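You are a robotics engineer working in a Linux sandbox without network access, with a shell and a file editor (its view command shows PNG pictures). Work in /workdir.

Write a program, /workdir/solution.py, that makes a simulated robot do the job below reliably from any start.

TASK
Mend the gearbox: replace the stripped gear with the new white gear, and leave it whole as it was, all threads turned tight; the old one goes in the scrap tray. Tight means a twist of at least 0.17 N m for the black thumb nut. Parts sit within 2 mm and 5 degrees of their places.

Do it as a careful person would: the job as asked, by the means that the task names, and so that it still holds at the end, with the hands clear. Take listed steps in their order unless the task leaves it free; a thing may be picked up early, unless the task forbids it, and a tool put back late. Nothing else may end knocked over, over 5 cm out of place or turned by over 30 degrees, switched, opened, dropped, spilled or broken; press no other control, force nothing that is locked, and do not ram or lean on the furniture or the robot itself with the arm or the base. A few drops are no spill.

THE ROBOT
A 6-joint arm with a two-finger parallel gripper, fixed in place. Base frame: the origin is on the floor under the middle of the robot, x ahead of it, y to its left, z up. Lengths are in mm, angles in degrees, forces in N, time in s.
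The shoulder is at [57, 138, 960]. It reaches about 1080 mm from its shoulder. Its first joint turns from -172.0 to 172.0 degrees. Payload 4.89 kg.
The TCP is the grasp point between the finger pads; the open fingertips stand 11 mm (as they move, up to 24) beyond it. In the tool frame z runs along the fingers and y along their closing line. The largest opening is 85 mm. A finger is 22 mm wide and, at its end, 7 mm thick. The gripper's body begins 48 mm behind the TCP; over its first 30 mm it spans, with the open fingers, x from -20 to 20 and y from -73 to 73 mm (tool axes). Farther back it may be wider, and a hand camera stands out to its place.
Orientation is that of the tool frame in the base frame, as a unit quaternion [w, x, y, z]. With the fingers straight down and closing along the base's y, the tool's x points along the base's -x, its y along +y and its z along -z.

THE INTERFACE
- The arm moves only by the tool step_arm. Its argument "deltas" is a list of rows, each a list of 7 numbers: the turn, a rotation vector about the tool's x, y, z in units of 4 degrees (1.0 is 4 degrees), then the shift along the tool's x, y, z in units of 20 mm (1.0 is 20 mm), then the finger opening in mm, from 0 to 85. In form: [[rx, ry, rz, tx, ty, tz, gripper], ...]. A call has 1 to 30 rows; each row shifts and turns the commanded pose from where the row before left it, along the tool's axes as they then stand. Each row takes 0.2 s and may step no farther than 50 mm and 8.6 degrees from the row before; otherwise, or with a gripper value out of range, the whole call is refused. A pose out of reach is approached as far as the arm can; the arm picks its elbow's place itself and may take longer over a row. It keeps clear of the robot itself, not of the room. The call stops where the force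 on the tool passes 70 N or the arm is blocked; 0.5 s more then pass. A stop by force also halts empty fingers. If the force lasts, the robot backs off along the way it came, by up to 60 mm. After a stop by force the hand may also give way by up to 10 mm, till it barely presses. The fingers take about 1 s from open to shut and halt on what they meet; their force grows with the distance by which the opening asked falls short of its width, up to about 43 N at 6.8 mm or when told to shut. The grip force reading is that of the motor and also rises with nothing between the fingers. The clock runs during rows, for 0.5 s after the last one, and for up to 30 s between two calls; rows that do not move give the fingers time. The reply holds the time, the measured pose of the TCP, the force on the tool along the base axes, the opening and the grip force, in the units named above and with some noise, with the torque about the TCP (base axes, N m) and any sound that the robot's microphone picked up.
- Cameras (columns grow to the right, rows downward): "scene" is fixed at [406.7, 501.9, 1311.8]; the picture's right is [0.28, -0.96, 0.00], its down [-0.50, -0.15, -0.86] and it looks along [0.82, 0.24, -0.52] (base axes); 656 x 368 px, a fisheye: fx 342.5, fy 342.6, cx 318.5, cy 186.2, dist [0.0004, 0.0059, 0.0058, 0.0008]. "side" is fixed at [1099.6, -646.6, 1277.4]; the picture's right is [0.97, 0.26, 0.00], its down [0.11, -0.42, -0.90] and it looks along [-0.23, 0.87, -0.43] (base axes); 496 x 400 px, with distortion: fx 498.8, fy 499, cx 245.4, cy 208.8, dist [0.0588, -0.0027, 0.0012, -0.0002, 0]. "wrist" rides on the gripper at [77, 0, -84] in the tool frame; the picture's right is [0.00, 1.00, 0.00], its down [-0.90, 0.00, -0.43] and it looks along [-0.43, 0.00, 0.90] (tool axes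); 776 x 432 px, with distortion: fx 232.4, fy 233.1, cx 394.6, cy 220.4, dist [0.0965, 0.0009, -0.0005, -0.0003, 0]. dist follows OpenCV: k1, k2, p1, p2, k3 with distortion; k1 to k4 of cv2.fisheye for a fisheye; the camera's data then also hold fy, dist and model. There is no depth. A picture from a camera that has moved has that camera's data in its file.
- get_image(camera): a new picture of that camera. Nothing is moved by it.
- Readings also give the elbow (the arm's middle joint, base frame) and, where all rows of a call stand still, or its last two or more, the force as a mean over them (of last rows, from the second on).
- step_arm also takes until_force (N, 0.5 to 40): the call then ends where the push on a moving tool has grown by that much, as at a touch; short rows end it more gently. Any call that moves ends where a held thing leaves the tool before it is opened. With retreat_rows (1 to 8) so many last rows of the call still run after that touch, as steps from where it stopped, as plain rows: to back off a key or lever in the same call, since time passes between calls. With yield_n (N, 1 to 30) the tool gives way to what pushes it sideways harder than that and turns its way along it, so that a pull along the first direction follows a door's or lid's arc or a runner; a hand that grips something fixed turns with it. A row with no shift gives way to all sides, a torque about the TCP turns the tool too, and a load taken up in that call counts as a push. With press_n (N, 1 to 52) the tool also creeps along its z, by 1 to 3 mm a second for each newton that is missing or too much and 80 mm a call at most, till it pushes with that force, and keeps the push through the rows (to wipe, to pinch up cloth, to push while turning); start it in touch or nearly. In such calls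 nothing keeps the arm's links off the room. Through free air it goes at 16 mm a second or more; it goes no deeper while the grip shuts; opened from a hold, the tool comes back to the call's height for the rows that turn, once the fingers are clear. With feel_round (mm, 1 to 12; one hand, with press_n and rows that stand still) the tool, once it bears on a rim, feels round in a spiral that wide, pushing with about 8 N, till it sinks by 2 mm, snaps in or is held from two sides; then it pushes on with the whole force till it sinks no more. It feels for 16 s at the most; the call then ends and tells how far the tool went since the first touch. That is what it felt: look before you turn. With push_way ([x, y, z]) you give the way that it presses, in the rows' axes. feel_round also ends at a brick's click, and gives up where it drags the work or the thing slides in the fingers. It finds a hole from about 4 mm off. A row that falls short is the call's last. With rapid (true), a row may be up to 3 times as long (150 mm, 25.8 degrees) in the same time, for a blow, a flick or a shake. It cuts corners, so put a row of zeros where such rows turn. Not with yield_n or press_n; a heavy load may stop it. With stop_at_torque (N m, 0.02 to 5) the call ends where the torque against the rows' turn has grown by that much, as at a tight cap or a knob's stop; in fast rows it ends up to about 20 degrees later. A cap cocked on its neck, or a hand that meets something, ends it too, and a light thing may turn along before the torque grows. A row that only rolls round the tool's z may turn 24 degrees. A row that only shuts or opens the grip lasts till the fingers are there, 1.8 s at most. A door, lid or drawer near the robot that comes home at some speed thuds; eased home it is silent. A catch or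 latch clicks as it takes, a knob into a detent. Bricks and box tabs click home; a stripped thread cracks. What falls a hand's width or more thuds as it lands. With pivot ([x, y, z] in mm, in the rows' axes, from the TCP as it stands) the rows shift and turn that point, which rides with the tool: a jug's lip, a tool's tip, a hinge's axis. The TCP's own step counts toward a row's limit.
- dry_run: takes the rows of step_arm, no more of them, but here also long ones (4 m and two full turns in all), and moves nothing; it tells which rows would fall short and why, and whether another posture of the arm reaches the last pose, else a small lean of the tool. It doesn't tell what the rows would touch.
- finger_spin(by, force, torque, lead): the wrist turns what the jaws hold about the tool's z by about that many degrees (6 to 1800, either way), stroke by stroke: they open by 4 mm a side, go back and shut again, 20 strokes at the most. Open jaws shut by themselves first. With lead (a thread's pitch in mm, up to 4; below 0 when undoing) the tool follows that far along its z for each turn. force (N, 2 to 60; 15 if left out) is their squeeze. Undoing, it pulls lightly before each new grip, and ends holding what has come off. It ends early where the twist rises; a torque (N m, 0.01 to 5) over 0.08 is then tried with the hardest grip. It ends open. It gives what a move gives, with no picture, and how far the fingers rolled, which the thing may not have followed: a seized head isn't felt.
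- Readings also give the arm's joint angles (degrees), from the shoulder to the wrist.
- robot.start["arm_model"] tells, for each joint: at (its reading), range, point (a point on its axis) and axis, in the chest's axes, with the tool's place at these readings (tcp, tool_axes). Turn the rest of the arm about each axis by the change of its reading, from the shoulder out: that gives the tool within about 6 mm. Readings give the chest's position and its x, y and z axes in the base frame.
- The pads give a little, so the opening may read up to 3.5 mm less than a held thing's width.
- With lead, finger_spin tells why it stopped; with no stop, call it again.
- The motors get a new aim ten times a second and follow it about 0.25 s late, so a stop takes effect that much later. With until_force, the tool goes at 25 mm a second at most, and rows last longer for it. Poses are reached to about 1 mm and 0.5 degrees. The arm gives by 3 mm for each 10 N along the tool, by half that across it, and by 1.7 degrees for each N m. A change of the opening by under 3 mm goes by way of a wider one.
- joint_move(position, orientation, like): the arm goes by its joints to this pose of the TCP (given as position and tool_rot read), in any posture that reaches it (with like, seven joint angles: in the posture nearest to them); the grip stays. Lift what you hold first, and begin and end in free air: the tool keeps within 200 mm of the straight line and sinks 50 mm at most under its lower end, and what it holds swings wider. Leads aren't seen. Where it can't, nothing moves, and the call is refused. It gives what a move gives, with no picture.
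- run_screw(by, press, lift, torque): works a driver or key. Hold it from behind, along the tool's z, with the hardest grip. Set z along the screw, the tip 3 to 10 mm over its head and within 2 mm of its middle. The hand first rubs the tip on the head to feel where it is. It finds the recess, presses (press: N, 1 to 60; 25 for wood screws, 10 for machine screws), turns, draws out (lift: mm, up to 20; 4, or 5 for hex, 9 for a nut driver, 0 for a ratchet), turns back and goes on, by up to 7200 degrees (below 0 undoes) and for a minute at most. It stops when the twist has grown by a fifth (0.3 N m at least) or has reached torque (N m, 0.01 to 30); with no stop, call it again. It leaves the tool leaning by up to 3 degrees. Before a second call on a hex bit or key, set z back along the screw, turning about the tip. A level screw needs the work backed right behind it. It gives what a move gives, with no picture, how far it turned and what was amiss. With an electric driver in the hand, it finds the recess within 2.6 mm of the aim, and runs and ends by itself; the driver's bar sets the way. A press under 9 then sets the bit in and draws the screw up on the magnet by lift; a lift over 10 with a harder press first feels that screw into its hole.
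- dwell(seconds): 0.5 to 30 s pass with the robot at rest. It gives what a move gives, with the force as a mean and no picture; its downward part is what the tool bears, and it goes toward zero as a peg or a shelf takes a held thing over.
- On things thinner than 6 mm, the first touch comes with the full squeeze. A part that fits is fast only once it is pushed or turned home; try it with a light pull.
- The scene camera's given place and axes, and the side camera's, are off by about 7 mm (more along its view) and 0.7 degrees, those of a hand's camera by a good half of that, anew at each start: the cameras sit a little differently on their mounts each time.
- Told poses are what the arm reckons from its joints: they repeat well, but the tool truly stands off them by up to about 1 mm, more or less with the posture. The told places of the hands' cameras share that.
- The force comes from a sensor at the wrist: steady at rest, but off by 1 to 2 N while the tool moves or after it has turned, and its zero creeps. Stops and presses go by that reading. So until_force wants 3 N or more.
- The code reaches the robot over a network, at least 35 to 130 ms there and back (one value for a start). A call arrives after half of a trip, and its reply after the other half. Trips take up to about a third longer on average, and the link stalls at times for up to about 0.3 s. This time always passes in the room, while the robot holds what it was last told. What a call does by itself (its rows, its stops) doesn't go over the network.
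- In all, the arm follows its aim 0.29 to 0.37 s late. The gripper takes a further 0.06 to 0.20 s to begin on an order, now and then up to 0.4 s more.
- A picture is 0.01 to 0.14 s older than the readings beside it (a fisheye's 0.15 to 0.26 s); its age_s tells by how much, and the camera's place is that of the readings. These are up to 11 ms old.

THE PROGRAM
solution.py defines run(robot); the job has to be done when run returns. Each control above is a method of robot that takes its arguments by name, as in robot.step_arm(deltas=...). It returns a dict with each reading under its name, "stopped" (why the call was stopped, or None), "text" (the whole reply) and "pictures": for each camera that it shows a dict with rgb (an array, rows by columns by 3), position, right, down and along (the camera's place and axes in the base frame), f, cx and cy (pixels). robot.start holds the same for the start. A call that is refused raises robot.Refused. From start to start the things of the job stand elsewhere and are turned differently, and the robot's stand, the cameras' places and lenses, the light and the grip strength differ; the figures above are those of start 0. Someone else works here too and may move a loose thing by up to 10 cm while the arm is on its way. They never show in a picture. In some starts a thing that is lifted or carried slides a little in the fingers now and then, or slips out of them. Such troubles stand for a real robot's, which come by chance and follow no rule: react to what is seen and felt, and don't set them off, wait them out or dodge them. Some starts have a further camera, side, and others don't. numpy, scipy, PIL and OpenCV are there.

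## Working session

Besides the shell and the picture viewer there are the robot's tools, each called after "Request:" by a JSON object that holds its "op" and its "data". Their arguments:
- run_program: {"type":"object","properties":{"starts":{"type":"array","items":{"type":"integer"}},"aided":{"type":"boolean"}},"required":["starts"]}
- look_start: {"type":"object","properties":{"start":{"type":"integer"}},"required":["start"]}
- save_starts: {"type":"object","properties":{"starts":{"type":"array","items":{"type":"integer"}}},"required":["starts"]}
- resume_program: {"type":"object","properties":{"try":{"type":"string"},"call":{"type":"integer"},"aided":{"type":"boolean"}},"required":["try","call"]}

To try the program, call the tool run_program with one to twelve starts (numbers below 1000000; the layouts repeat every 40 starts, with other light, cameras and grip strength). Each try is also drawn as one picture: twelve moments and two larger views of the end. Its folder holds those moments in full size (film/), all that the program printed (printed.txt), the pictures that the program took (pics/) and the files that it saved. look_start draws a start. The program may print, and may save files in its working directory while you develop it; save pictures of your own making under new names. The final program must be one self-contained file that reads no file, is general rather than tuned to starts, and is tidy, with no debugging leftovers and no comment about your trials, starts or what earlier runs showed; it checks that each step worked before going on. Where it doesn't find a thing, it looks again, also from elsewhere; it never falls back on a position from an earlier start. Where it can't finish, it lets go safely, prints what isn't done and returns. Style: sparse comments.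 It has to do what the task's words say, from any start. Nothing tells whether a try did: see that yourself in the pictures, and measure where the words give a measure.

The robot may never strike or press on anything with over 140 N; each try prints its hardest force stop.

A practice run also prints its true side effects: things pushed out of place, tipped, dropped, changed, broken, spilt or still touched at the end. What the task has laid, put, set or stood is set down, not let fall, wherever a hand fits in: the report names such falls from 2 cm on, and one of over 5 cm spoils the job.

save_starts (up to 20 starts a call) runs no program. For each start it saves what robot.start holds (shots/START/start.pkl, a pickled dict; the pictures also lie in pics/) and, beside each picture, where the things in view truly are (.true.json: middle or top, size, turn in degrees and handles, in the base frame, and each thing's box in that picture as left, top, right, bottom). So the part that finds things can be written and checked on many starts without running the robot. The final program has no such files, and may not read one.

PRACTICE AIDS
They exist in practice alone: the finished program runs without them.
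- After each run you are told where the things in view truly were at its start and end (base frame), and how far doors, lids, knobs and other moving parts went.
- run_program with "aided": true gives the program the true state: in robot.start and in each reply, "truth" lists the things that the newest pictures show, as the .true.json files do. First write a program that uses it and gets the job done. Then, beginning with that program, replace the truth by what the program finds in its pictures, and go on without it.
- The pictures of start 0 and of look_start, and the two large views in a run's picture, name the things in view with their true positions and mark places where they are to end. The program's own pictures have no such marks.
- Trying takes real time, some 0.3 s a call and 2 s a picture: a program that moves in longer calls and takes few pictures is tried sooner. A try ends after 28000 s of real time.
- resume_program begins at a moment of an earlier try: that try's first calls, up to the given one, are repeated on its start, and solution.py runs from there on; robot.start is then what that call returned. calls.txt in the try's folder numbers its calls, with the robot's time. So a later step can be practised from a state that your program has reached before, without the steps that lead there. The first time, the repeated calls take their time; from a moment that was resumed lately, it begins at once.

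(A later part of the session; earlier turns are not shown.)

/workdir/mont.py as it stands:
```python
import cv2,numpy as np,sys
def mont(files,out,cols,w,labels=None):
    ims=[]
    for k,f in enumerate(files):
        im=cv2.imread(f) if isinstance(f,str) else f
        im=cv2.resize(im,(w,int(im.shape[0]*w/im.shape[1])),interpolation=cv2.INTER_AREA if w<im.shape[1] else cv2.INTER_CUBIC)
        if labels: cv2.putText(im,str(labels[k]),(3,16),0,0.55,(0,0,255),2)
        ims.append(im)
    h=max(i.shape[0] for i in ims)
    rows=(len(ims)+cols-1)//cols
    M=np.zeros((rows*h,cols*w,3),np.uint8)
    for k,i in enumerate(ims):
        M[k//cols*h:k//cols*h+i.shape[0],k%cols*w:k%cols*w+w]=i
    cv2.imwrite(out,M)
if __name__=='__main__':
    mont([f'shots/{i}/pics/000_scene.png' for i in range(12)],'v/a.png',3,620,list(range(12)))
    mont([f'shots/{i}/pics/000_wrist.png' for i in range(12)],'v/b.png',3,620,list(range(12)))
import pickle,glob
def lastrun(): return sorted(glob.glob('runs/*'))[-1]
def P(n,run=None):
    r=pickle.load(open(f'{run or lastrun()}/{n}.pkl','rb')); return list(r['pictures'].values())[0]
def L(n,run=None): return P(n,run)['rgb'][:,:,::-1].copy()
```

```bash
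cd /workdir && cat src/p2_arm.py && cat build.py && cat lg.sh
```

```text
# The arm

class Stuck(Exception):
    """The job can't go on."""


class Lost(Exception):
    """The part isn't in the fingers."""


class Blocked(Lost):
    """Something keeps the fingers off the part."""


class Askew(Exception):
    """The part sits badly in the fingers and wants a new grip."""


def hand_axes(heading, lean=0.0):
    """Fingers down, the camera trailing `heading`, the tips leaning toward it."""
    return turn(heading) @ np.diag([-1.0, 1.0, -1.0]) @ small_turn([0.0, -lean, 0.0])


def heading_of(axes):
    return np.degrees(np.arctan2(-axes[0, 1], axes[1, 1]))


def lean_of(axes):
    return np.degrees(np.arcsin(axes[:, 2] @ direction(heading_of(axes))))


def rotation_between(start, end):
    return Rotation.from_matrix(start.T @ end).as_rotvec(degrees=True)


def within_reach(place, lean=0.0):
    reach = UPRIGHT_REACH + 4 * lean - 0.45 * max(place[2] - TRAVEL, 0)
    return place - max(apart(place, ARM_AXIS) - reach, 0) * direction(bearing(place))


class Arm:
    """Moves in base coordinates, and keeps track of the pose that it has commanded."""

    def __init__(self, robot):
        self.robot = robot
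        self.jaws = 85.0
        self.read(robot.start)
        self.aim, self.aim_axes = self.place, self.axes
        self.open_space = self.place

    def read(self, reply):
        self.place = np.array(reply["position"], float)
        self.axes = Rotation.from_quat(np.roll(reply["tool_rot"], -1)).as_matrix()
        self.heading = heading_of(self.axes)
        self.force = np.array(reply.get("mean force", reply["contact_force"]), float)
        self.torque = reply["ft_torque"][2]
        self.opening = reply["opening"]
        self.wrist = reply["joint angles"][-1]

    def send(self, rows, **limits):
        """Run rows; tell whether something stopped them."""
        for first in range(0, len(rows), 30):
            reply = self.robot.step_arm(deltas=rows[first:first + 30], **limits)
            self.read(reply)
            empty = self.jaws == 0 and (self.opening < 2 or "left the tool" in reply["text"])
            if empty or reply["stopped"] or "out of reach" in reply["text"]:
                self.aim, self.aim_axes = self.place, self.axes
                if empty:
                    raise Lost
                if reply["stopped"] and not limits:
                    raise Stuck(f"the arm was stopped: {reply['stopped']}")
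                return bool(reply["stopped"])
        return False

    def rest(self, count):
        return [[0.0] * 6 + [self.jaws]] * count

    def rows(self, shift=(0, 0, 0), spin=(0, 0, 0), stride=35.0, swing=8.0):
        count = int(np.ceil(max(np.linalg.norm(shift) / stride, np.linalg.norm(spin) / swing, 1)))
        spin = np.divide(spin, count)
        rows = []
        for step in np.diff(np.outer(np.arange(count + 1) / count, shift).round(1), axis=0):
            rows.append([*(spin / 4).tolist(), *(step @ self.aim_axes / 20).tolist(), self.jaws])
            self.aim, self.aim_axes = self.aim + step, self.aim_axes @ small_turn(spin)
        return rows

    def turn_rows(self, axes):
        return self.rows(spin=rotation_between(self.aim_axes, axes))

    def roll(self, angle, rise=0.0, swing=23.9, **limits):
        return self.send(self.rows(rise * UP, (0, 0, angle), swing=swing), **limits)

    def wrist_for(self, place, heading):
        """The last joint's angle with the hand at that place and heading."""
        return wrap(self.wrist + bearing(place) - bearing(self.place) + self.heading - heading)

    def go(self, place, heading, lean=0.0):
        """Up, across and down; a long roll is made at the end that has more room."""
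        if self.aim[2] < min(place[2], TRAVEL) - 1:
            self.level(min(place[2], TRAVEL))
        wrist = self.wrist_for(place, heading)
        heading += wrist - np.clip(wrist, -ROLL_LIMIT, ROLL_LIMIT)
        origin, start, first_lean = self.aim, heading_of(self.aim_axes), lean_of(self.aim_axes)
        roll = self.wrist_for(place, heading) - self.wrist - bearing(place) + bearing(self.place)
        roll += wrap(start - heading - roll)
        way = at(place, max(place[2], min(origin[2], TRAVEL))) - origin
        count = int(max(np.linalg.norm(way) / 35, abs(lean - first_lean) / 7)) + 1
        on_the_way = np.clip(roll, -7.5 * count, 7.5 * count)
        early = late = 0.0
        if lean or (first_lean < 3
                    and apart(origin, self.open_space) < apart(place, self.open_space)):
            early = roll - on_the_way
        else:
            late = roll - on_the_way
        rows = self.rows(spin=(0, 0, early), swing=23.9) if early else []
        for share in np.arange(1, count + 1) / count:
            axes = hand_axes(start - early - share * on_the_way,
                             first_lean + share * (lean - first_lean))
            rows += self.rows(origin + share * way - self.aim,
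                              rotation_between(self.aim_axes, axes), 45, 8.4)
        rows += self.rows(spin=(0, 0, late), swing=23.9) if late else []
        self.send(rows + self.rows(place - self.aim) + self.rest(1))
        self.aim = self.place + np.clip(self.aim - self.place, -0.7, 0.7)

    def level(self, z, stride=25.0):
        self.send(self.rows((z - self.aim[2]) * UP, stride=stride))

    def lower(self, z, stride=5.0, force=8.0):
        """Go down to `z` or to a touch; tell whether it touched."""
        return self.send(self.rows((z - self.aim[2]) * UP, stride=stride), until_force=force)

    def settle(self, target, axes, point=(0, 0, 0), lever=10.0):
        """Nudge until the readings put `point` of the hand on `target`."""
        for _ in range(3):
            miss = at(target - self.place - self.axes @ point, 0)
            twist = rotation_between(self.axes, axes)
            if apart(miss, (0, 0)) + lever * abs(np.radians(twist[2])) < 0.3 + lever / 600:
                break
            self.send(self.rows(0.8 * miss, 0.7 * twist) + self.rest(1))

    def grip(self, opening):
        self.jaws = float(opening)
        self.send(self.rest(1))

    def feel(self, rise=0.0):
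        """Rise a little and give the steady upward force and twist on the hand."""
        self.send(self.rows(rise * UP) + self.rest(4))
        return np.array([self.force[2], self.torque])
import sys,glob
# build.py clean | build.py dev [upto] | build.py dev RUN STEP END ; extra file via env X
import os
s=''.join(open(f).read() for f in sorted(glob.glob('/workdir/src/p[0-9]_*.py')))
a=sys.argv[1:]
if a[0]=='dev':
    s+='\n_RESUME=%r\n_UPTO=%r\n'%((a[1],int(a[2]),int(a[3])) if len(a)>2 else None,int(a[1]) if len(a)==2 else None)+open('/workdir/src/hook.py').read()
    if os.environ.get('X'): s+=open(os.environ['X']).read()
compile(s,'s','exec'); open('/workdir/solution.py','w').write(s)
#!/bin/bash
# lg.sh RUN from to [all]
awk -v a=$2 -v b=$3 '$1>=a && $1<=b && $1 ~ /^[0-9]+$/' /workdir/runs/$1/log.txt | if [ -z "$4" ]; then grep -v "      \. "; else cat; fi | sed 's/  */ /g; s/\(\.[0-9]\)0\b/\1/g' | cut -c1-${W:-150}
```

```bash
cd /workdir && sed -n 1,480p src/p3_job.py
```

```text
# The desk

class Desk:
    """A map of where the bare desk was seen, and where something tall may stand."""

    CELL = 4.0
    RADIUS = 1100.0

    def __init__(self):
        size = 2 * round(self.RADIUS / self.CELL) + 1
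        self.bare = np.zeros((size, size), np.uint8)
        self.low = np.zeros((size, size), np.uint8)

    def cells(self, points):
        index = (np.asarray(points)[..., :2] - ARM_AXIS + self.RADIUS) / self.CELL
        return np.clip(np.rint(index), 0, len(self.bare) - 1).astype(np.int32)

    def value(self, grid, points):
        cells = self.cells(points)
        return grid[cells[..., 1], cells[..., 0]]

    def add(self, view):
        middle = self.cells(view.hand) * self.CELL + ARM_AXIS - self.RADIUS
        points = lattice(at(middle, DESK), 400, self.CELL)
        colours, shown = view.colours(points), view.shows(points)
        hue, saturation, brightness = hsv(colours)
        orange = shown & (hue > 12) & (hue < 34) & (saturation > 0.42)
        if not orange.any():
            return
        orange &= brightness > 0.72 * np.median(brightness[orange])
        # Overexposed desk counts where it runs on from the orange without an edge.
        pale = shown & (abs(hue - 38) < 13) & (saturation > 0.14) & (brightness > 0.85)
        slope = cv2.morphologyEx(cv2.blur(colours, (3, 3)), cv2.MORPH_GRADIENT, np.ones((3, 3)))
        smooth = slope.max(2) < 14
        count, patches = cv2.connectedComponents(np.uint8((orange | pale) & smooth), connectivity=4)
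        orange |= pale & smooth & (np.bincount(patches[orange], minlength=count) > 200)[patches]
        trays = shown & ((hue < 12) | (abs(hue - 212) < 10)) & (saturation > 0.35)
        cells = self.cells(points)
        for grid, seen in ((self.bare, orange), (self.low, orange | trays)):
            grid[cells[..., 1], cells[..., 0]] |= cv2.morphologyEx(
                np.uint8(seen), cv2.MORPH_OPEN, np.ones((4, 4)))

    def paint(self, grid, pose, half, value):
        corners = [(a * half[0], b * half[1], 0) for a, b in ((1, 1), (1, -1), (-1, -1), (-1, 1))]
        cv2.fillConvexPoly(grid, self.cells(to_world(pose, corners)), value)

    def room(self, grid):
        return cv2.distanceTransform(grid, cv2.DIST_L2, 5) * self.CELL

    def is_open(self, point):
        return self.value(self.low, lattice(point, 72, 8)).mean() > 0.15


# The job

class Part:
    """`seat` is its foot in the gearbox; `grip` is how far over its foot the hand holds it."""

    def __init__(self, name, shape, seat, height, half, width, grip, colour=None):
        self.name, self.shape, self.colour = name, shape, colour
        self.seat = np.array([seat[0], 0.0, seat[1]])
        self.height, self.half, self.width, self.grip = height, half, width, grip
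        self.seated = True
        self.proud = 0.0
        self.phase = 0.0
        self.pose = None
        self.in_hand = np.zeros(3)
        self.twist = 0.0


def gear(name, colour, change, shaft, grip):
    height = 29.0 - 8 * shaft
    return Part(name, gear_shape(height, change), (SHAFTS[shaft], 66 - height),
                height, (26, 26), 14, grip, colour)


def best(scored):
    return max(scored, key=lambda item: item[0], default=(0, None))[1]


class Job:
    def __init__(self, robot):
        self.robot, self.arm, self.desk = robot, Arm(robot), Desk()
        picture = robot.start["pictures"]["wrist"]
        self.rig = ((picture["position"] - self.arm.place) @ self.arm.axes,
                    self.arm.axes.T @ camera_axes(picture))
        self.mount = np.zeros(8)
        self.frame = self.tray = self.held = None
        self.attempt = 0
        self.nuts = [Part(f"{which} thumb nut", NUT, (u, 70), 12.6, (12, 12), 24, 27)
                     for which, u in zip(("left", "right"), STUDS)]
        self.cover = Part("cover", COVER, (0, 67), 3, (96, 13), 26, 26.5)
        self.green = gear("green gear", "green", RED + BLUE - 2 * GREEN, 2, 31.5)
        self.blue = gear("blue gear", "blue", RED + GREEN - BLUE, 1, 39.5)
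        self.old = gear("stripped gear", "tan", RED + BLUE - 2 * GREEN, 0, 42)
        self.white = gear("white gear", "grey", -GREEN, 0, 42)
        self.white.seated = False
        self.parts = self.nuts + [self.cover, self.green, self.blue, self.old, self.white]

    def steps(self):
        out = self.nuts + [self.cover, self.green, self.blue]
        return ([("find the gearbox, the scrap tray and the white gear", self.prepare, ())]
                + [(f"take off the {p.name}", self.transfer, (p, self.park)) for p in out]
                + [("scrap the stripped gear", self.transfer, (self.old, self.scrap))]
                + [(f"fit the {p.name}", self.transfer, (p, self.fit_part))
                   for p in [self.white] + out[::-1]]
                + [("check the finished work", self.inspect, ())])

    # Choosing where to stand

    def tall_room(self):
        low = self.desk.low.copy()
        for part in self.parts:
            if part.pose is not None and not part.seated:
                self.desk.paint(low, part.pose, np.add(part.half, 12), 1)
        self.desk.paint(low, self.tray, (64, 64), 1)
        low = cv2.morphologyEx(low, cv2.MORPH_CLOSE, np.ones((7, 7)))
        self.desk.paint(low, self.frame, (108, 40), 0)
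        return self.desk.room(low)

    def crowding(self, room, places, heading):
        """How close the hand and its camera come to tall things at these places."""
        spots = (((0, 48), 35, 1.0), ((0, -48), 35, 1.0), ((-85, 0), 50, 0.4))
        return sum(weight * np.maximum(need - self.desk.value(
            room, places + turn(heading) @ (*spot, 0)), 0) for spot, need, weight in spots)

    def strain(self, place, heading):
        """How far the wrist must roll, and how far past the arm's limits the pose lies."""
        wrist = self.arm.wrist_for(place, heading)
        return (abs(wrist - self.arm.wrist) / 40 + 10 * max(abs(wrist) - 160, 0)
                + 10 * max(apart(place, ARM_AXIS) - UPRIGHT_REACH + 20, 0))

    def best_heading(self, point, headings, penalty=0.0):
        room = self.tall_room()
        costs = [self.crowding(room, point[:3], h) + self.strain(point, h) for h in headings]
        return headings[np.argmin(np.add(costs, penalty))]

    def work_heading(self):
        yaw = self.frame[3]
        return yaw if abs(self.arm.wrist_for(self.frame, yaw)) < 150 else yaw + 180

    def pick_heading(self, part):
        pose = part.pose
        if part is self.cover:
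            return self.best_heading(pose, pose[3] + np.array([0.0, 180.0]), [0, 30])
        # A gear is taken so that its pinion's teeth end up where they were.
        penalty = abs(wrap(HEADINGS, 36)) if part in (self.white, self.blue) else 0
        return self.best_heading(pose, pose[3] + HEADINGS, penalty)

    def floor_room(self, part):
        """How much free floor lies round each spot of the bare desk and of the mat."""
        rooms = []
        for grid in (self.desk.bare.copy(), self.desk.low & ~self.desk.bare):
            for other in self.parts:
                if not other.seated and other is not part:
                    self.desk.paint(grid, other.pose, np.add(other.half, 10), 0)
            self.desk.paint(grid, self.frame, (116, 48), 0)
            self.desk.paint(grid, self.tray, (58, 58), 0)
            rooms.append(self.desk.room(grid))
        return np.maximum(*rooms)

    def parking_place(self, part, leaning):
        floor, tall = self.floor_room(part), self.tall_room()
        seat = to_world(self.frame, part.seat)
        places = lattice(at(seat, DESK), 540, 6).reshape(-1, 3)
        places = places[abs(apart(places, ARM_AXIS) - 660) < 210]
        on_mat = self.desk.value(self.desk.bare, places) == 0
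        places[on_mat, 2] += TRAY_FLOOR
        cost = apart(places, seat) + 2 * np.maximum(apart(places, ARM_AXIS) - 800, 0)
        cost += 600 * on_mat * (part is not self.white)
        length, width = part.half
        needs = [((u, 0, 0), width + 18) for u in np.linspace(width - length, length - width, 9)]
        needs += [((0, v, 0), 24) for v in (-part.width, part.width)]
        options = []
        for angle in (0,) if leaning else range(-90, 90, 15):
            heading = self.arm.heading if leaning else self.work_heading() + angle
            spare = np.min([self.desk.value(floor, places + turn(heading) @ spot) - need
                            for spot, need in needs], axis=0)
            if spare.max() >= -10 and abs(self.arm.wrist_for(seat, heading)) < 130:
                merit = (np.minimum(3 * np.minimum(spare, 15), 100 * spare) - cost - abs(angle) / 4
                         - 6 * self.crowding(tall, places, heading) - 1e4 * (spare < -10))
                options.append((merit.max(), np.r_[places[merit.argmax()], heading]))
        return best(options)

    # Looking

    def look(self):
        arm = self.arm
        picture = self.robot.get_image(camera="wrist")["pictures"]["wrist"]
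        return View(picture, arm.place, arm.opening, self.rig, self.mount)

    def look_from(self, place, heading):
        self.arm.go(within_reach(place), heading)
        return self.look()

    def look_down(self, point, offset):
        """A close view of the point, with the hand on the side where the gearbox is."""
        places = at(point, TRAVEL) + offset * direction(HEADINGS)
        costs = [self.strain(*stop) + apart(stop[0], self.frame) / 8
                 for stop in zip(places, HEADINGS)]
        return self.look_from(places[np.argmin(costs)], HEADINGS[np.argmin(costs)])

    def survey(self, stops):
        for angle, radius in stops:
            view = self.look_from(at(ARM_AXIS, SURVEY_HEIGHT) + radius * direction(angle), angle)
            self.hide_held(view)
            self.desk.add(view)
            yield view

    def frame_shape(self):
        if all(nut.seated for nut in self.nuts):
            return GEARBOX
        if self.cover.seated:
            return COVERED_FRAME
        return GEARED_FRAME if self.old.seated or self.white.seated else FRAME

    def spot_frame(self, view, centre, radius):
        shape = self.frame_shape()
        for rough, pose in scan(view, shape, at(centre, DESK), radius, 2):
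            if rough > 0.3:
                pose, score = fit_loosely(view, shape, pose, 12)
                if score > 0.6 and view.shows(pose[None, :3])[0]:
                    yield score, np.r_[pose[:2], DESK, pose[3]]
                    return

    def spot_tray(self, view, centre, radius):
        for rough, pose in scan(view, TRAY, at(centre, DESK), radius):
            pose, score = fit([view], TRAY, pose)
            if rough + score > 1.1 and colour_name(view, pose[:3] + 4 * UP, 38) == "red":
                yield rough + score, pose

    def spot_part(self, part, view, centre, radius):
        for rough, pose in scan(view, part.shape, at(centre, DESK + 2), radius, 6):
            if part.colour:
                pose, score = find_teeth(view, pose)
                if score > 0.5 and colour_name(view, pose[:3] + 6 * UP, 18) == part.colour:
                    yield score, pose
            elif rough > 0.45:
                pose, score = fit([view], part.shape, pose)
                if (score > (0.65 if part is self.cover else 0.8)
                        and colour_name(view, pose[:3] + part.height * UP, 7) == "grey"):
                    yield score, pose

    def leads(self, spot, near):
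        """Where a thing may be: where it was, then what shows from higher up, then farther off."""
        def likely(view, centre):
            found = [(apart(pose, near) / 400 - score, pose)
                     for score, pose in spot(view, centre, 280) if self.desk.is_open(pose)]
            return [pose for _, pose in sorted(found, key=lambda item: item[0])[:2]]

        yield near
        for step in ((0, 0), (-70, 0), (0, -70)):
            view = self.look_from(at(near[:2] + step, SURVEY_HEIGHT), bearing(near))
            self.hide_held(view)
            yield from likely(view, near)
        for view in self.survey(NEAR_SURVEY + WIDE_SURVEY):
            yield from likely(view, view.hand)

    def search(self, name, spot, near, offset=CAMERA_OFFSET):
        """Follow the leads until a close view has the thing in its middle."""
        for point in self.leads(spot, near):
            for _ in range(3):
                view = self.look_down(point, offset)
                self.hide_held(view)
                pose = best((score - apart(pose, point) / 200, pose)
                            for score, pose in spot(view, point, 120))
                if pose is None:
                    break
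                if apart(pose, point) < 15:
                    return view, pose
                point = pose
        raise Stuck(f"the {name} is nowhere in sight")

    def find_frame(self):
        self.frame = self.search("gearbox", self.spot_frame, self.frame, 40)[1]

    def find_tray(self):
        view, self.tray = self.search("scrap tray", self.spot_tray, self.tray)
        return view

    def prepare(self):
        spotters = (self.spot_frame, self.spot_tray, partial(self.spot_part, self.white))
        found, views = [[], [], []], []
        for stops in (NEAR_SURVEY, WIDE_SURVEY):
            for view in self.survey(stops):
                views.append(view)
                for hits, spot in zip(found, spotters):
                    hits += spot(view, view.hand, 300)
            if all(found):
                break
        else:
            raise Stuck("they aren't all in sight")
        self.frame, self.tray, self.white.pose = map(best, found)
        self.arm.open_space = self.frame
        self.calibrate()
        self.desk = Desk()
        for view in views:
            view.set_mount(self.mount)
            self.desk.add(view)

    def calibrate(self):
        """Measure the gearbox and the camera's mount from views all round."""
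        for _ in range(3):
            self.find_frame()
            stops = [(to_world(self.frame, (u, 0, z)), self.frame[3] + angle) for u, z, angle in
                     ((-85, 120, 0), (85, 120, 0), (0, 115, 90), (0, 190, 90),
                      (85, 120, 180), (-85, 120, 180), (0, 115, 270))]
            stops.sort(key=lambda stop: self.arm.wrist_for(self.frame, stop[1]))
            views = [self.look_from(*stop) for stop in stops]
            mount, pose, score = fit_mount(views, GEARBOX, self.frame)
            if score > 0.6:
                self.mount, self.frame = mount, pose
                return
        raise Stuck("the views of the gearbox don't agree")

    def track_frame(self, side=90.0):
        """Measure the gearbox from its label's side, where a picture shows it whole."""
        for _ in range(3):
            heading = self.frame[3] + side
            view = self.look_from(at(self.frame, TRAVEL) + 38 * direction(heading), heading)
            self.hide_held(view)
            pose, score = fit([view], self.frame_shape(), self.frame, (9, 9, 0.3, 9))
            if score > 0.6 and apart(pose, self.frame) < 4:
                self.frame = np.r_[pose[:2], DESK, pose[3]]
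                return view
            self.find_frame()
        raise Stuck("the gearbox can't be measured")

    def frame_stands(self, view):
        self.hide_held(view)
        match = Match(view, self.frame_shape(), self.frame, 2.5)
        return match.shown < 25 or match.close > 0.4 * match.shown

    def seat_pose(self, part, proud=0.0):
        return np.r_[to_world(self.frame, part.seat + proud * UP), self.frame[3] + part.phase]

    def spot_seated(self, part, view):
        for proud in (0.0, 3.5, 7.0):
            pose, teeth = self.seat_pose(part, proud), 0.5
            if part.colour:
                pose, teeth = find_teeth(view, pose, 0.0)
            pose, score = fit([view], part.shape, pose, (0.1, 0.1, 3, 0.2), (2.5, 1.5, 1.5))
            if score + teeth > (1.2 if part is self.cover else 1.1):
                yield score + teeth, pose

    def is_home(self, part):
        """Look whether the part is on its shaft or studs, and all the way down."""
        part.seated = False
        for side in (90.0, 50.0):
            pose = best(self.spot_seated(part, self.track_frame(side)))
            if pose is not None:
                proud = pose[2] - DESK - part.seat[2]
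                part.seated, part.proud = True, proud * (proud > (3.5 if part.colour else 1.8))
                if not part.proud:
                    return True
        return False

    def spot_fallen_cover(self, near):
        for heading in self.frame[3] + np.array([90.0, 50.0]):
            view = self.look_from(at(near, TRAVEL) + 38 * direction(heading), heading)
            seeds = [np.r_[pose, roll, 0] for z in (2, 14, 36, 48, 60, 72)
                     for _, pose in scan(view, FALLEN_COVER, at(near, DESK + z), 90, 2)
                     for roll in (0, 40, -40)]
            for seed in seeds:
                pose, score = fit([view], FALLEN_COVER, seed, (9, 9, 9, 9, 15, 9), WIDE_REACHES)
                if score > 0.7:
                    yield score, pose

    def is_scrapped(self):
        for _ in range(2):
            pose = best(self.spot_part(self.old, self.find_tray(), self.tray, 40))
            if pose is not None and abs(to_body(self.tray, pose[:3])[:2]).max() < 30:
                return True
        return False

    def hide_held(self, view):
        if self.held:
            (u, v), pose = np.add(self.held.half, 2), self.held_pose(self.held)
            pose[3] = self.arm.heading
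            view.mask(to_world(pose, [(a * u, b * v, z) for a in (-1, 1) for b in (-1, 1)
                                      for z in (0, 14)]))

    def held_pose(self, part):
        arm = self.arm
        return np.r_[arm.place + arm.axes @ part.in_hand, arm.heading + part.twist]

    def measure_held(self, part, view, pose):
        """Where the part is between the fingers; `pose`, centred in them, if that doesn't show."""
        across = self.arm.axes[:, 1]
        pose = pose - np.r_[across, 0] * ((pose[:3] - self.arm.place) @ across)
        if part is self.cover:
            fits = [fit([view], COVER, pose + (0, 0, z, 0), (3, 3, 0, 2), (5, 3, 1.5, 1.5))
                    for z in (0, -3, 3, -6, 6, -9)]
        else:
            fits = [find_bore(view, pose, part.height, self.arm.heading)]
        return best([(0.6, pose)] + [(score - 0.1 * (abs(found[2] - pose[2]) > 1), found)
                                     for found, score in fits])

    # Taking

    def close_on(self, part):
        self.arm.grip(0)
        if not part.width - 4.5 < self.arm.opening < part.width + 2:
            raise Lost
        self.held = part

    def note_grip(self, part, pose):
        arm = self.arm
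        part.pose = pose
        part.in_hand = (pose[:3] - arm.place) @ arm.axes
        part.twist = pose[3] - arm.heading

    def grasp(self, part, place, axes):
        arm = self.arm
        arm.settle(place, axes, lever=part.half[0])
        if arm.lower(place[2], 3) and arm.place[2] > place[2] + 2.5:
            raise Blocked
        self.close_on(part)

    def take_out(self, part):
        arm = self.arm
        arm.jaws = part.width + 14.0
        for _ in range(3):
            self.track_frame()
            heading = self.work_heading()
            part.pose = pose = self.seat_pose(part, part.proud)
            if self.frame_stands(self.look_from(at(pose, TRAVEL - 14), heading)):
                break
        if part in self.nuts:
            arm.roll(-ROLL_LIMIT - arm.wrist)
            heading = heading_of(arm.aim_axes)
        if arm.lower(pose[2] + part.grip + 18):
            raise Lost
        self.grasp(part, pose[:3] + part.grip * UP, hand_axes(heading))
        self.note_grip(part, pose)
        if part in self.nuts:
            self.unscrew(part)
        self.lift_off(part)

    def lift_off(self, part):
        arm = self.arm
        z = arm.place[2]
        snagged = arm.send(arm.rows((78 - part.seat[2]) * UP, stride=4), until_force=8)
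        if snagged or arm.force[2] < -5:
            arm.lower(z, 2, 15)
            raise Lost
        part.seated = False
        arm.level(TRAVEL)

    def retrieve_cover(self):
        """Take the cover if it lies tilted or on top of something, as after a fall."""
        arm, cover = self.arm, self.cover
        pose = best(self.spot_fallen_cover(cover.pose))
        if pose is None or (pose[2] < DESK + 4 and abs(pose[4]) < 10 and abs(pose[5]) < 1.2):
            return False
        cover.pose = pose[:4]
        heading = self.pick_heading(cover)
        # Shutting the fingers sets the last of the roll right.
        roll = np.clip(pose[4] - np.clip(pose[4], -15, 15), -45, 45)
        axes = axes_of([*pose[:4], roll, pose[5]]) @ hand_axes(heading - pose[3])
        place = to_world(pose, 7 * UP) - 18 * axes[:, 2]
        before = place - 30 * axes[:, 2]
        arm.go(at(before, TRAVEL), heading)
        arm.send(arm.turn_rows(axes))
        arm.send(arm.rows(before - arm.aim, stride=5) + arm.rows(place - before, stride=3),
                 until_force=6)
        if np.linalg.norm(arm.place - place) > 8:
            raise Blocked
        arm.grip(0)
        self.held = cover
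        self.lift_off(cover)
        arm.send(arm.turn_rows(hand_axes(heading)))
        self.note_grip(cover, np.r_[arm.place - 25 * UP, pose[3]])
        return True

    def drag_clear(self, pose):
        """Draw the cover by a flange away from whatever keeps the fingers off it."""
        arm, room = self.arm, self.tall_room()
```

```bash
cd /workdir && sed -n 481,1100p src/p3_job.py
```

```text
        heading = min((pose[3] - 90, pose[3] + 90),
                      key=lambda angle: self.desk.value(room, pose[:3] + 40 * direction(angle)))
        arm.go(at(pose, TRAVEL) + 6 * direction(heading), heading)
        if arm.lower(DESK + 45) or not arm.lower(DESK + 28, 1, 4):
            return
        arm.send(arm.rows(-20 * direction(heading), stride=4), press_n=5)

    def regrip_nut(self, nut, wrist, place):
        """Open, roll back and shut again; give the force and twist read with open jaws."""
        arm = self.arm
        self.held = None
        arm.grip(nut.width + 9)
        unloaded = arm.force[2], arm.torque
        arm.send(arm.rows(spin=(0, 0, wrist - arm.wrist), swing=23.9) + arm.rows(place - arm.aim))
        self.close_on(nut)
        return unloaded

    def on_thread(self, unloaded):
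        """A light pull tells whether the nut is held by its stud."""
        rises = (0, 0.8, 0.8, 0.8, 0.8, 1, 1.5, 2.5)
        return any(unloaded - self.arm.feel(rise)[0] > 2.1 for rise in rises)

    def unscrew(self, nut):
        arm = self.arm
        home, risen = arm.aim - nut.proud * UP, nut.proud
        if nut.proud and not self.on_thread(self.regrip_nut(nut, arm.wrist, arm.aim)[0]):
            return
        for _ in range(12):
            unloaded, _ = self.regrip_nut(nut, ROLL_LIMIT, home + risen * UP)
            risen = min(risen + THREAD_PITCH * ROLL_LIMIT / 180, 6.0)
            arm.roll(-ROLL_LIMIT - arm.wrist, home[2] + risen + 0.5 - arm.aim[2])
            if (risen > 4 or self.attempt) and not self.on_thread(unloaded):
                return
        raise Stuck("the nut doesn't come off")

    def pick_up(self, part):
        arm = self.arm
        arm.jaws = part.width + 16.0
        if part is self.cover and self.attempt and self.retrieve_cover():
            raise Askew
        view, pose = self.search(part.name, partial(self.spot_part, part), part.pose,
                                 40 if part is self.cover else CAMERA_OFFSET)
        if part in (self.white, self.blue):
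            pose[3] = pinion_yaw(view, pose)
        part.pose = pose
        excess = apart(pose, ARM_AXIS) - UPRIGHT_REACH
        lean = min(4 + excess / 4, 35) if excess > 0 and part is not self.cover else 0.0
        heading = bearing(pose) if lean else self.pick_heading(part)
        axes = hand_axes(heading, lean)
        offset = (part.grip - 20 + lean / 10) * UP - 20 * axes[:, 2]
        arm.go(within_reach(at(pose[:3] + offset, TRAVEL - 14), lean), heading, lean)
        if arm.lower(pose[2] + offset[2] + 16):
            raise Blocked
        arm.settle(pose[:3] + offset, axes, lever=0)
        pose, score = fit([view, self.look()], part.shape, pose, (9, 9, 9, 3), (4, 2.5, 1.5, 1.5))
        floor = DESK + TRAY_FLOOR * (pose[2] > DESK + TRAY_FLOOR / 2)
        if score < 0.5:
            raise Lost
        pose[2] += np.clip((floor - pose[2]) / 2, -1, 1)
        self.grasp(part, pose[:3] + offset, axes)
        self.note_grip(part, self.measure_held(part, self.look(), pose))
        arm.level(TRAVEL)
        if lean:
            raise Askew

    # Putting

    def let_go(self, part):
        arm = self.arm
        self.held = None
        arm.grip(min(max(part.width + 14, arm.opening + 4), 85))
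        arm.level(max(TRAVEL, arm.aim[2]))

    def set_down(self, part, floor, slack):
        """Lower the part and let go, unless it meets something over `slack` above the floor."""
        arm = self.arm
        z = floor + arm.place[2] - self.held_pose(part)[2]
        touched = arm.lower(z + 8, force=6) or arm.lower(z - 12, 1.2, 4)
        if not touched or arm.place[2] > z + slack:
            arm.level(TRAVEL)
            return False
        part.pose = self.held_pose(part)
        self.let_go(part)
        return True

    def park(self, part):
        arm = self.arm
        lean = lean_of(arm.aim_axes)
        lean *= lean > 3
        if self.parking_place(part, lean > 0) is None:
            list(self.survey(WIDE_SURVEY))
        for slack in (5, 15, 25, 25):
            place = self.parking_place(part, lean > 0)
            if place is None:
                break
            arm.go(at(place, TRAVEL), place[3], lean)
            if self.set_down(part, place[2], slack):
                return True
            for grid in (self.desk.bare, self.desk.low):
                self.desk.paint(grid, place, (8, 8), 0)
        raise Stuck("there's no free place on the desk")

    def scrap(self, part):
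        for slack in (8, 8, 25):
            self.find_tray()
            inward = np.clip(apart(self.tray, ARM_AXIS) - UPRIGHT_REACH, 0, 18)
            place = at(self.tray, TRAVEL) - inward * direction(bearing(self.tray))
            lean = max(apart(place, ARM_AXIS) - UPRIGHT_REACH - 1, 0) / 4
            self.arm.go(place, bearing(place) if lean else self.best_heading(place, HEADINGS), lean)
            if self.set_down(part, DESK + TRAY_FLOOR, slack):
                return self.is_scrapped()
        raise Askew

    def bring_over(self, part):
        """Carry the part over its seat and see that it hasn't slid in the fingers."""
        period = 15 if part.colour else 360
        for _ in range(3):
            self.track_frame()
            heading, seat = self.work_heading(), self.seat_pose(part)
            if part not in self.nuts:
                heading += wrap(seat[3] - part.twist - heading, period)
            view = self.look_from(at(seat, TRAVEL), heading)
            expected = self.held_pose(part)
            expected[:2] -= part.height * self.arm.axes[:2, 2]
            slide = (self.measure_held(part, view, expected) - expected)[:3]
            if np.linalg.norm(slide) < 1:
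                part.in_hand += slide @ self.arm.axes / 2
            elif self.attempt < 3:
                raise Askew
            if self.frame_stands(view):
                break
        return heading

    def fit_part(self, part):
        """Try the seat, then ever wider round it, until the part goes on."""
        arm = self.arm
        heading = self.bring_over(part)
        seat = to_world(self.frame, part.seat)
        over_tips = DESK + (70.5 if part.colour else 76) + part.in_hand[2] + 3
        if part in self.nuts:
            force_drag, torque_drag = self.wind_back()
            heading = heading_of(arm.aim_axes)
        arm.lower(over_tips)
        nudges = [np.zeros(3)] + [r * direction(heading + a) for r, angles in (
            (0.9, (0, 180, 90, 270)), (1.7, (0, 180, 45, 135, 225, 315))) for a in angles]
        for nudge in nudges[:5] if part in self.nuts else nudges:
            arm.settle(seat + nudge, hand_axes(heading), part.in_hand, part.half[0])
            if part in self.nuts:
                part.seated = self.start_nut(part, seat, force_drag)
            elif not arm.lower(over_tips - 8, 1, 4):
                part.seated = self.push_home(part, seat, heading)
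                break
            if part.seated:
                self.tighten(part, seat, torque_drag)
                break
            arm.level(over_tips)
            if part in self.nuts:
                arm.roll(-ROLL_LIMIT - arm.wrist)
        if not part.seated:
            arm.level(TRAVEL, 6)
            raise Askew
        part.pose = self.seat_pose(part)
        self.let_go(part)
        return self.is_home(part)

    def push_home(self, part, seat, heading):
        """Slide the part down; turn a gear by little steps until its teeth go in."""
        arm = self.arm
        z = seat[2] + part.in_hand[2]
        if arm.aim[2] > z + 14:
            arm.lower(z + 10, 3, 6)
        for angle in (0, 2.5, -2.5, 5, -5, 7.5, 1.2, -1.2, 3.7, -3.7, 6.2, -6.2):
            if angle:
                axes = hand_axes(heading + (angle if part.colour else angle / 12))
                arm.send(arm.rows(2 * UP) + arm.turn_rows(axes))
            arm.lower(z - 4, 1.2, 5)
            if arm.place[2] < z + 2:
                break
        else:
            return False
        follower = {self.white: self.blue, self.blue: self.green}.get(part)
        if follower:
            follower.phase = -wrap(arm.heading + part.twist - self.frame[3], 36) * 10 / 24
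        return True

    def wind_back(self):
        """Roll to the start of a stroke; give what a stroke in free air adds to force and twist."""
        arm = self.arm
        readings = []
        for wrist in (ROLL_LIMIT, -ROLL_LIMIT):
            arm.roll(wrist - arm.wrist)
            readings.append(arm.feel())
        return readings[0] - readings[1]

    def start_nut(self, nut, seat, drag):
        arm = self.arm
        arm.lower(seat[2] + nut.in_hand[2] + 1, 0.7, 3)
        arm.level(arm.aim[2] - 1.2)
        arm.roll(ROLL_LIMIT - arm.wrist, -0.7)
        return self.on_thread(drag)

    def tighten(self, nut, seat, drag):
        """Run the nut down in quick strokes until it bears on the cover."""
        arm = self.arm
        home, third = seat + nut.grip * UP, 2 * ROLL_LIMIT / 3
        for stroke in range(10):
            place = home + max(4 - 0.75 * stroke, 0) * UP
            self.regrip_nut(nut, -ROLL_LIMIT, place)
            bears = any(arm.roll(third, -THREAD_PITCH * third / 360,
                                 stop_at_torque=0.09 + max(drag / 3, 0)) for _ in range(3))
            if bears and self.twist_tight(nut, place, drag):
                return
        raise Stuck("the nut doesn't get tight")

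    def twist_tight(self, nut, place, drag):
        """Turn by little steps until three in a row take well over the twist asked for."""
        arm = self.arm
        wrist = arm.wrist
        _, unloaded = self.regrip_nut(nut, min(wrist, 80), place)
        twists = []
        for _ in range(20):
            arm.roll(4)
            twists.append(arm.torque - unloaded - drag * (arm.wrist - wrist) / (2 * ROLL_LIMIT))
            if sum(twists[-3:]) / 3 > 1.5 * TIGHT:
                return True
        return False

    # The whole

    def transfer(self, part, put):
        """Take the part from wherever it is and put it; begin again if that goes wrong."""
        for attempt in range(8):
            self.attempt = attempt
            try:
                try:
                    self.take_out(part) if part.seated else self.pick_up(part)
                    if put(part):
                        return
                except Askew:
                    if self.park(part) and put == self.park:
                        return
            except Lost as trouble:
                if isinstance(trouble, Blocked) and part is self.cover and not part.seated:
                    self.drag_clear(part.pose)
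                if self.held:
                    part.pose = self.held_pose(part)
                self.let_go(part)
                if apart(part.pose, self.seat_pose(part)) < 40:
                    self.is_home(part)
        raise Stuck(f"the {part.name} keeps going astray")

    def inspect(self):
        self.arm.jaws = 85.0
        if not self.is_scrapped():
            self.transfer(self.old, self.scrap)
        if not all(self.is_home(part) for part in self.nuts):
            raise Stuck("the cover isn't screwed down")

    def withdraw(self):
        """Set down what is still held, if need be where it came from, and lift the hand clear."""
        arm, part = self.arm, self.held
        with suppress(Stuck, Lost):
            if self.held and not part.seated:
                self.park(part)
        with suppress(Stuck, Lost):
            if self.held and not part.seated:
                arm.go(at(part.pose, TRAVEL), part.pose[3] - part.twist, lean_of(arm.aim_axes))
                arm.lower(DESK + 24, force=5)
        if part or arm.jaws == 0:
            self.let_go(part or self.cover)
        arm.level(max(arm.aim[2], TRAVEL + 30))


def run(robot):
    job = Job(robot)
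    steps = job.steps()
    try:
        while steps:
            _, action, arguments = steps[0]
            action(*arguments)
            steps.pop(0)
    except (Stuck, robot.Refused) as trouble:
        print(f"Stopped: {trouble}. Not done: " + "; ".join(step[0] for step in steps))
    try:
        job.withdraw()
    except (Stuck, robot.Refused) as trouble:
        print(f"The hand couldn't be lifted clear: {trouble}.")
```

```bash
cd /workdir && cat src/dev.py src/hook.py; ls runs/035_start63 | head -50; ./lg.sh 035_start63 315 356
```

```text
import sys,pickle,glob,json,time; sys.path.insert(0,'/workdir')
for f in sorted(glob.glob('/workdir/src/p[0-9]_*.py')): exec(compile(open(f).read(),f,'exec'))
from mont import mont
np.set_printoptions(suppress=True,linewidth=200,precision=2)
def tposes(truth):
    T={}
    for t in truth:
        if 'foot_top_z' in t: T[t['name']+('2' if t['name'] in T else '')]=np.array([*t['centre'][:2],t['foot_top_z'][0],t['yaw']],float)
    return T
def draw(v,items=(),k=2,mask=True,crop=None):
    im=v.rgb[:,:,::-1].copy()
    if mask: im[v.open==0]=im[v.open==0]*0.7+[0,60,0]
    im=cv2.resize(im,None,fx=k,fy=k,interpolation=cv2.INTER_CUBIC).clip(0,255).astype(np.uint8)
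    for sh,p in items:
        rows=sh.seen_from(to_body(p,v.eye)); W=to_world(p,rows[:,:3])
        for q in v.project(W[v.shows(W)]): cv2.circle(im,tuple(int(x) for x in np.rint(q*k+(k-1)/2)),1+k//3,(0,0,255),-1)
        m=Match(v,sh,p,2)
        for q,e in zip(v.project(to_world(p,m.points)),m.errors(p)): cv2.circle(im,tuple(int(x) for x in np.rint(q*k+(k-1)/2)),1+k//3,(0,255,0) if abs(e)<.9 else (255,0,255),-1)
    if crop is not None:
        c=v.project(np.array(crop[0][:3]))*k; im=cv2.getRectSubPix(im,(int(crop[1]*k),int(crop[1]*k)),(float(c[0]),float(c[1])))
    return im
def lv(run,n):
    run=glob.glob('/workdir/runs/'+run)[-1]
    p,h,o,r,m,t=pickle.load(open(f'{run}/v{n}.pkl','rb')); p['rgb']=cv2.imdecode(p['rgb'],1); v=View(p,h,o,r,m); v.T=tposes(t); v.truth=t; v.n=n; v.mount=m; v.opening=o; return v
def vns(run): return sorted(int(f.split('/v')[-1][:-4]) for f in glob.glob(glob.glob('/workdir/runs/'+run)[-1]+'/v*.pkl'))


# ---- dev hook
import pickle as _pk, os as _os, sys as _sys, traceback as _tb
_run = run
_S = dict(n=0, t=0, pic=0, truth={})
_log = open('log.txt', 'w', buffering=1)
np.set_printoptions(suppress=True, precision=2, linewidth=200)
def _f(x):
    if isinstance(x, Part): return x.name
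    if isinstance(x, View): return 'v%s' % getattr(x, 'n', '?')
    if isinstance(x, (tuple, list)): return '(' + ' '.join(map(_f, x)) + ')'
    if isinstance(x, (float, np.floating)): return '%.2f' % x
    if isinstance(x, Shape): return 'S%d' % len(x.fine)
    if callable(x): return getattr(x, '__name__', 'f')
    return str(x)
def L(*a): print('%d %.0f' % (_S['n'], _S['t']), *map(_f, a), file=_log)
class _Robot:
    def __init__(s, r): s.r = r; s.start = r.start; s.Refused = r.Refused
    def __getattr__(s, k):
        def call(**kw):
            rep = getattr(s.r, k)(**kw); _S['n'] += 1
            if k == 'get_image':
                _S['rep'] = rep
                for t in rep.get('truth', []):
                    nm = t['name']
                    if 'foot_top_z' in t and any(w in nm for w in ('gear', 'nut', 'tray')):
                        v = (*t['centre'][:2], t['foot_top_z'][0], t['yaw'], t.get('tilt'))
                        if v not in _S['truth'].setdefault(nm, [])[-2 if 'nut' in nm else -1:]: _S['truth'][nm].append(v); L('   TRUE', nm, str(v))
            else:
                _S['t'] = rep['time_s']
                L('      .', _sys._getframe(2).f_code.co_name, len(kw.get('deltas', ())), rep['position'], 'q6', rep['joint angles'][-1], 'F', str(rep.get('mean force', rep['contact_force'])), 'T', str(rep['ft_torque']), 'o', rep['opening'], rep['grasp_force'], (rep['stopped'] or '')[11:60], 'REACH' if 'out of reach' in rep['text'] else '', *[x for x in rep['text'].split('\n') if 'sound' in x or 'heard' in x])
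            return rep
        return call
def _trace(owner, name):
    f = owner[name] if isinstance(owner, dict) else getattr(owner, name)
    def g(*a, **k):
        b = [x for x in a if not isinstance(x, (Job, Arm))]
        if name in _OUTER: L('>', name, *b)
        try: r = f(*a, **k)
        except Exception as e:
            if not getattr(e, 'told', 0):
                e.told = 1; w = '%s %s@%s:%d %s' % (type(e).__name__, e, name, _tb.extract_tb(e.__traceback__)[1].lineno, _f(b[:1])); L('!!', w); print(_S['n'], w)
            raise
        if r is not None and not (name == 'fit' and r[1] < 0.5 and 'spot' in _sys._getframe(1).f_code.co_name + _sys._getframe(1).f_code.co_name.replace('fit_mount', 'spot')): L('  =', name, *b[:3], '->', r)
        return r
    g.__name__ = name
    owner.__setitem__(name, g) if isinstance(owner, dict) else setattr(owner, name, g)
_QUIET = ('__init__', 'steps', 'look', 'tall_room', 'crowding', 'best_heading', 'look_from', 'look_down', 'survey', 'frame_shape', 'work_heading', 'held_pose', 'pick_heading', 'seat_pose', 'leads', 'strain', 'regrip_nut', 'find_tray', 'floor_room')
_OUTER = ('transfer', 'take_out', 'pick_up', 'park', 'scrap', 'fit_part', 'search', 'inspect', 'push_home', 'tighten', 'unscrew', 'retrieve_cover', 'drag_clear')
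for _n, _v in list(vars(Job).items()):
    if callable(_v) and _n not in _QUIET and not _n.startswith('spot'): _trace(Job, _n)
for _n in ('fit', 'fit_mount', 'pinion_yaw'): _trace(globals(), _n)
_look = Job.look
def _look2(s):
    v = _look(s); v.n = _S['n']; r = _S['rep']; p = dict(r['pictures']['wrist']); p['rgb'] = cv2.imencode('.png', p['rgb'])[1]
    _pk.dump((p, s.arm.place, s.arm.opening, s.rig, s.mount, r.get('truth', [])), open('v%d.pkl' % v.n, 'wb')); return v
Job.look = _look2
_steps = Job.steps
def _steps2(s):
    st = _steps(s)
    def wrapped(k, f):
        def g(*a):
            d = {n: v for n, v in vars(s).items() if isinstance(v, np.ndarray)}
            _pk.dump((d, vars(s.desk), [{n: v for n, v in vars(p).items() if not isinstance(v, (Shape, View))} for p in s.parts]), open('state%d.pkl' % k, 'wb')); L('STEP', k); return f(*a)
        return g
    st = [(n, wrapped(k, f), a) for k, (n, f, a) in enumerate(st)]
    if _RESUME:
        d, desk, parts = _pk.load(open('/workdir/runs/%s/state%d.pkl' % _RESUME[:2], 'rb')); vars(s).update(d); vars(s.desk).update(desk)
        for p, q in zip(s.parts, parts): vars(p).update({k: q[k] for k in ('seat', 'seated', 'pose', 'phase', 'proud') if k in q})
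        s.arm.open_space = s.frame; s.arm.jaws = min(85.0, float(s.arm.opening)); st = st[_RESUME[1]:_RESUME[2]]
    return st[:_UPTO]
Job.steps = _steps2
def run(robot):
    cv2.setNumThreads(1)
    _run(_Robot(robot)); print('end', _S['n'], _S['t'])
calls.txt
film
film.png
log.txt
pics
printed.txt
solution.py
state0.pkl
state1.pkl
state10.pkl
state11.pkl
state2.pkl
state3.pkl
state4.pkl
state5.pkl
state6.pkl
state7.pkl
state8.pkl
state9.pkl
v10.pkl
v12.pkl
v135.pkl
v137.pkl
v14.pkl
v150.pkl
v152.pkl
v16.pkl
v167.pkl
v169.pkl
v184.pkl
v186.pkl
v19.pkl
v196.pkl
v2.pkl
v203.pkl
v205.pkl
v209.pkl
v21.pkl
v213.pkl
v216.pkl
v218.pkl
v229.pkl
v23.pkl
v231.pkl
v235.pkl
v240.pkl
v243.pkl
v245.pkl
v25.pkl
v254.pkl
318 584 = fit (v318) S168 [788.51 392.66 750. 291.37] -> ([788.91 392.77 750.14 291.45] 0.96)
318 584 = track_frame 90.0 -> v318
318 584 = fit (v318) S164 [788.91 392.77 817. 291.45] -> ([788.95 392.73 816.75 291.25] 0.93)
318 584 = fit (v318) S164 [788.91 392.77 820.5 291.45] -> ([788.89 392.73 816.93 291.26] 0.94)
318 584 = is_home cover -> True
318 584 = fit_part cover -> True
318 584 STEP 11
318 584 > transfer right thumb nut fit_part
318 584 > pick_up right thumb nut
318 584 > search right thumb nut f [619.69 606.09 754. 401.64] 77.0
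322 589 = fit (v322) S48 [751.69 720.09 752. 0. ] -> ([748.16 719.98 752. 6.02] 0.73)
324 591 = fit (v324) S48 [709.69 801.09 752. 0. ] -> ([707.74 795.78 752. -1.24] 0.81)
324 591 = fit (v324) S48 [775.69 426.09 752. 0. ] -> ([777.92 424.24 752. 3.93] 0.72)
324 591 = fit (v324) S48 [721.69 789.09 752. 0. ] -> ([716.78 784.7 752. 4.78] 0.7)
324 591 = fit (v324) S48 [781.69 882.09 752. 0. ] -> ([782.09 873.95 752. -4.47] 0.61)
324 591 = fit (v324) S48 [796.69 483.09 752. 0. ] -> ([794.32 482.84 752. -9.38] 0.58)
328 598 = fit (v328) S48 [778.69 696.09 752. 0. ] -> ([779.95 696.25 752. 9.18] 0.79)
328 598 = fit (v328) S48 [733.69 486.09 752. 0. ] -> ([734.58 486.28 752. -0.89] 0.62)
328 598 = fit (v328) S48 [769.69 432.09 752. 0. ] -> ([773.01 429.59 752. -0.15] 0.67)
328 598 = fit (v328) S48 [754.69 717.09 752. 0. ] -> ([757.51 721.72 752. 18.85] 0.73)
328 598 = fit (v328) S48 [784.69 495.09 752. 0. ] -> ([788.32 495.3 752. 9.31] 0.64)
330 601 = fit (v330) S48 [711.4 476.7 752. 0. ] -> ([707.82 474.73 752. 0.83] 0.58)
330 601 = fit (v330) S48 [729.4 647.7 752. 0. ] -> ([723.82 640.28 752. -7.21] 0.52)
330 601 = fit (v330) S48 [657.4 557.7 752. 0. ] -> ([663.57 556.66 752. -2.02] 0.91)
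330 601 = fit (v330) S48 [669.4 698.7 752. 0. ] -> ([664.19 698.64 752. -0.15] 0.73)
332 604 = fit (v332) S48 [666.57 496.66 752. 0. ] -> ([665.1 497.45 752. 3.81] 0.57)
334 607 = fit (v334) S48 [778.4 690.6 752. 0. ] -> ([778.42 692.07 752. 13.44] 0.76)
334 607 = fit (v334) S48 [751.4 720.6 752. 0. ] -> ([746.42 715.95 752. -4.95] 0.52)
334 607 = fit (v334) S48 [733.4 486.6 752. 0. ] -> ([734.93 483.58 752. -2.23] 0.52)
334 607 = fit (v334) S48 [769.4 429.6 752. 0. ] -> ([774.71 430.38 752. 9.34] 0.55)
336 610 = fit (v336) S48 [792.7 290.8 752. 0. ] -> ([793.83 292.07 752. 7.96] 0.58)
336 610 = fit (v336) S48 [870.7 287.8 752. 0. ] -> ([869.76 289.49 752. -2.63] 0.61)
338 612 = fit (v338) S48 [930.3 280.7 752. 0. ] -> ([923.91 281.39 752. -0.54] 0.74)
338 612 = fit (v338) S48 [1002.3 118.7 752. 0. ] -> ([1004.21 113.16 752. -6.47] 0.64)
340 614 = fit (v340) S48 [995.2 139.2 752. 0. ] -> ([990.24 137.19 752. -9.44] 0.59)
340 614 = fit (v340) S48 [1022.2 142.2 752. 0. ] -> ([1018.08 142.02 752. -0.25] 0.81)
342 618 = fit (v342) S48 [961.08 199.02 752. 0. ] -> ([962.1 198.29 752. -0.43] 0.5)
344 623 = fit (v344) S48 [835.5 464.4 752. 0. ] -> ([836.11 467.42 752. 0.03] 0.61)
344 623 = fit (v344) S48 [661.5 551.4 752. 0. ] -> ([660.35 553.7 752. 3.11] 0.5)
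344 623 = fit (v344) S48 [811.5 416.4 752. 0. ] -> ([807.77 419.57 752. 3.55] 0.72)
346 626 = fit (v346) S48 [931.7 278.7 752. 0. ] -> ([932.48 280.57 752. -0.73] 0.76)
346 626 = fit (v346) S48 [949.7 215.7 752. 0. ] -> ([953.23 220.35 752. 0.19] 0.52)
346 626 = fit (v346) S48 [931.7 353.7 752. 0. ] -> ([933.81 354.24 752. 0.23] 0.55)
346 626 = fit (v346) S48 [970.7 623.7 752. 0. ] -> ([962.63 622.68 752. -18.34] 0.73)
346 626 = fit (v346) S48 [985.7 647.7 752. 0. ] -> ([984.4 643.99 752. -10.62] 0.67)
348 629 = fit (v348) S48 [372.2 616.4 752. 0. ] -> ([377.19 614.83 752. 8.38] 0.52)
348 629 = fit (v348) S48 [279.2 667.4 752. 0. ] -> ([277.1 669.57 752. -9.5 ] 0.55)
348 629 = fit (v348) S48 [666.2 496.4 752. 0. ] -> ([664.62 491.16 752. 0.86] 0.52)
348 629 = fit (v348) S48 [288.2 646.4 752. 0. ] -> ([286.53 642.99 752. -0.05] 0.52)
350 632 = fit (v350) S48 [537.6 957.8 752. 0. ] -> ([535.53 955.46 752. -6.43] 0.58)
352 634 !! Stuck the right thumb nut is nowhere in sight@search:873 (right thumb nut)
```

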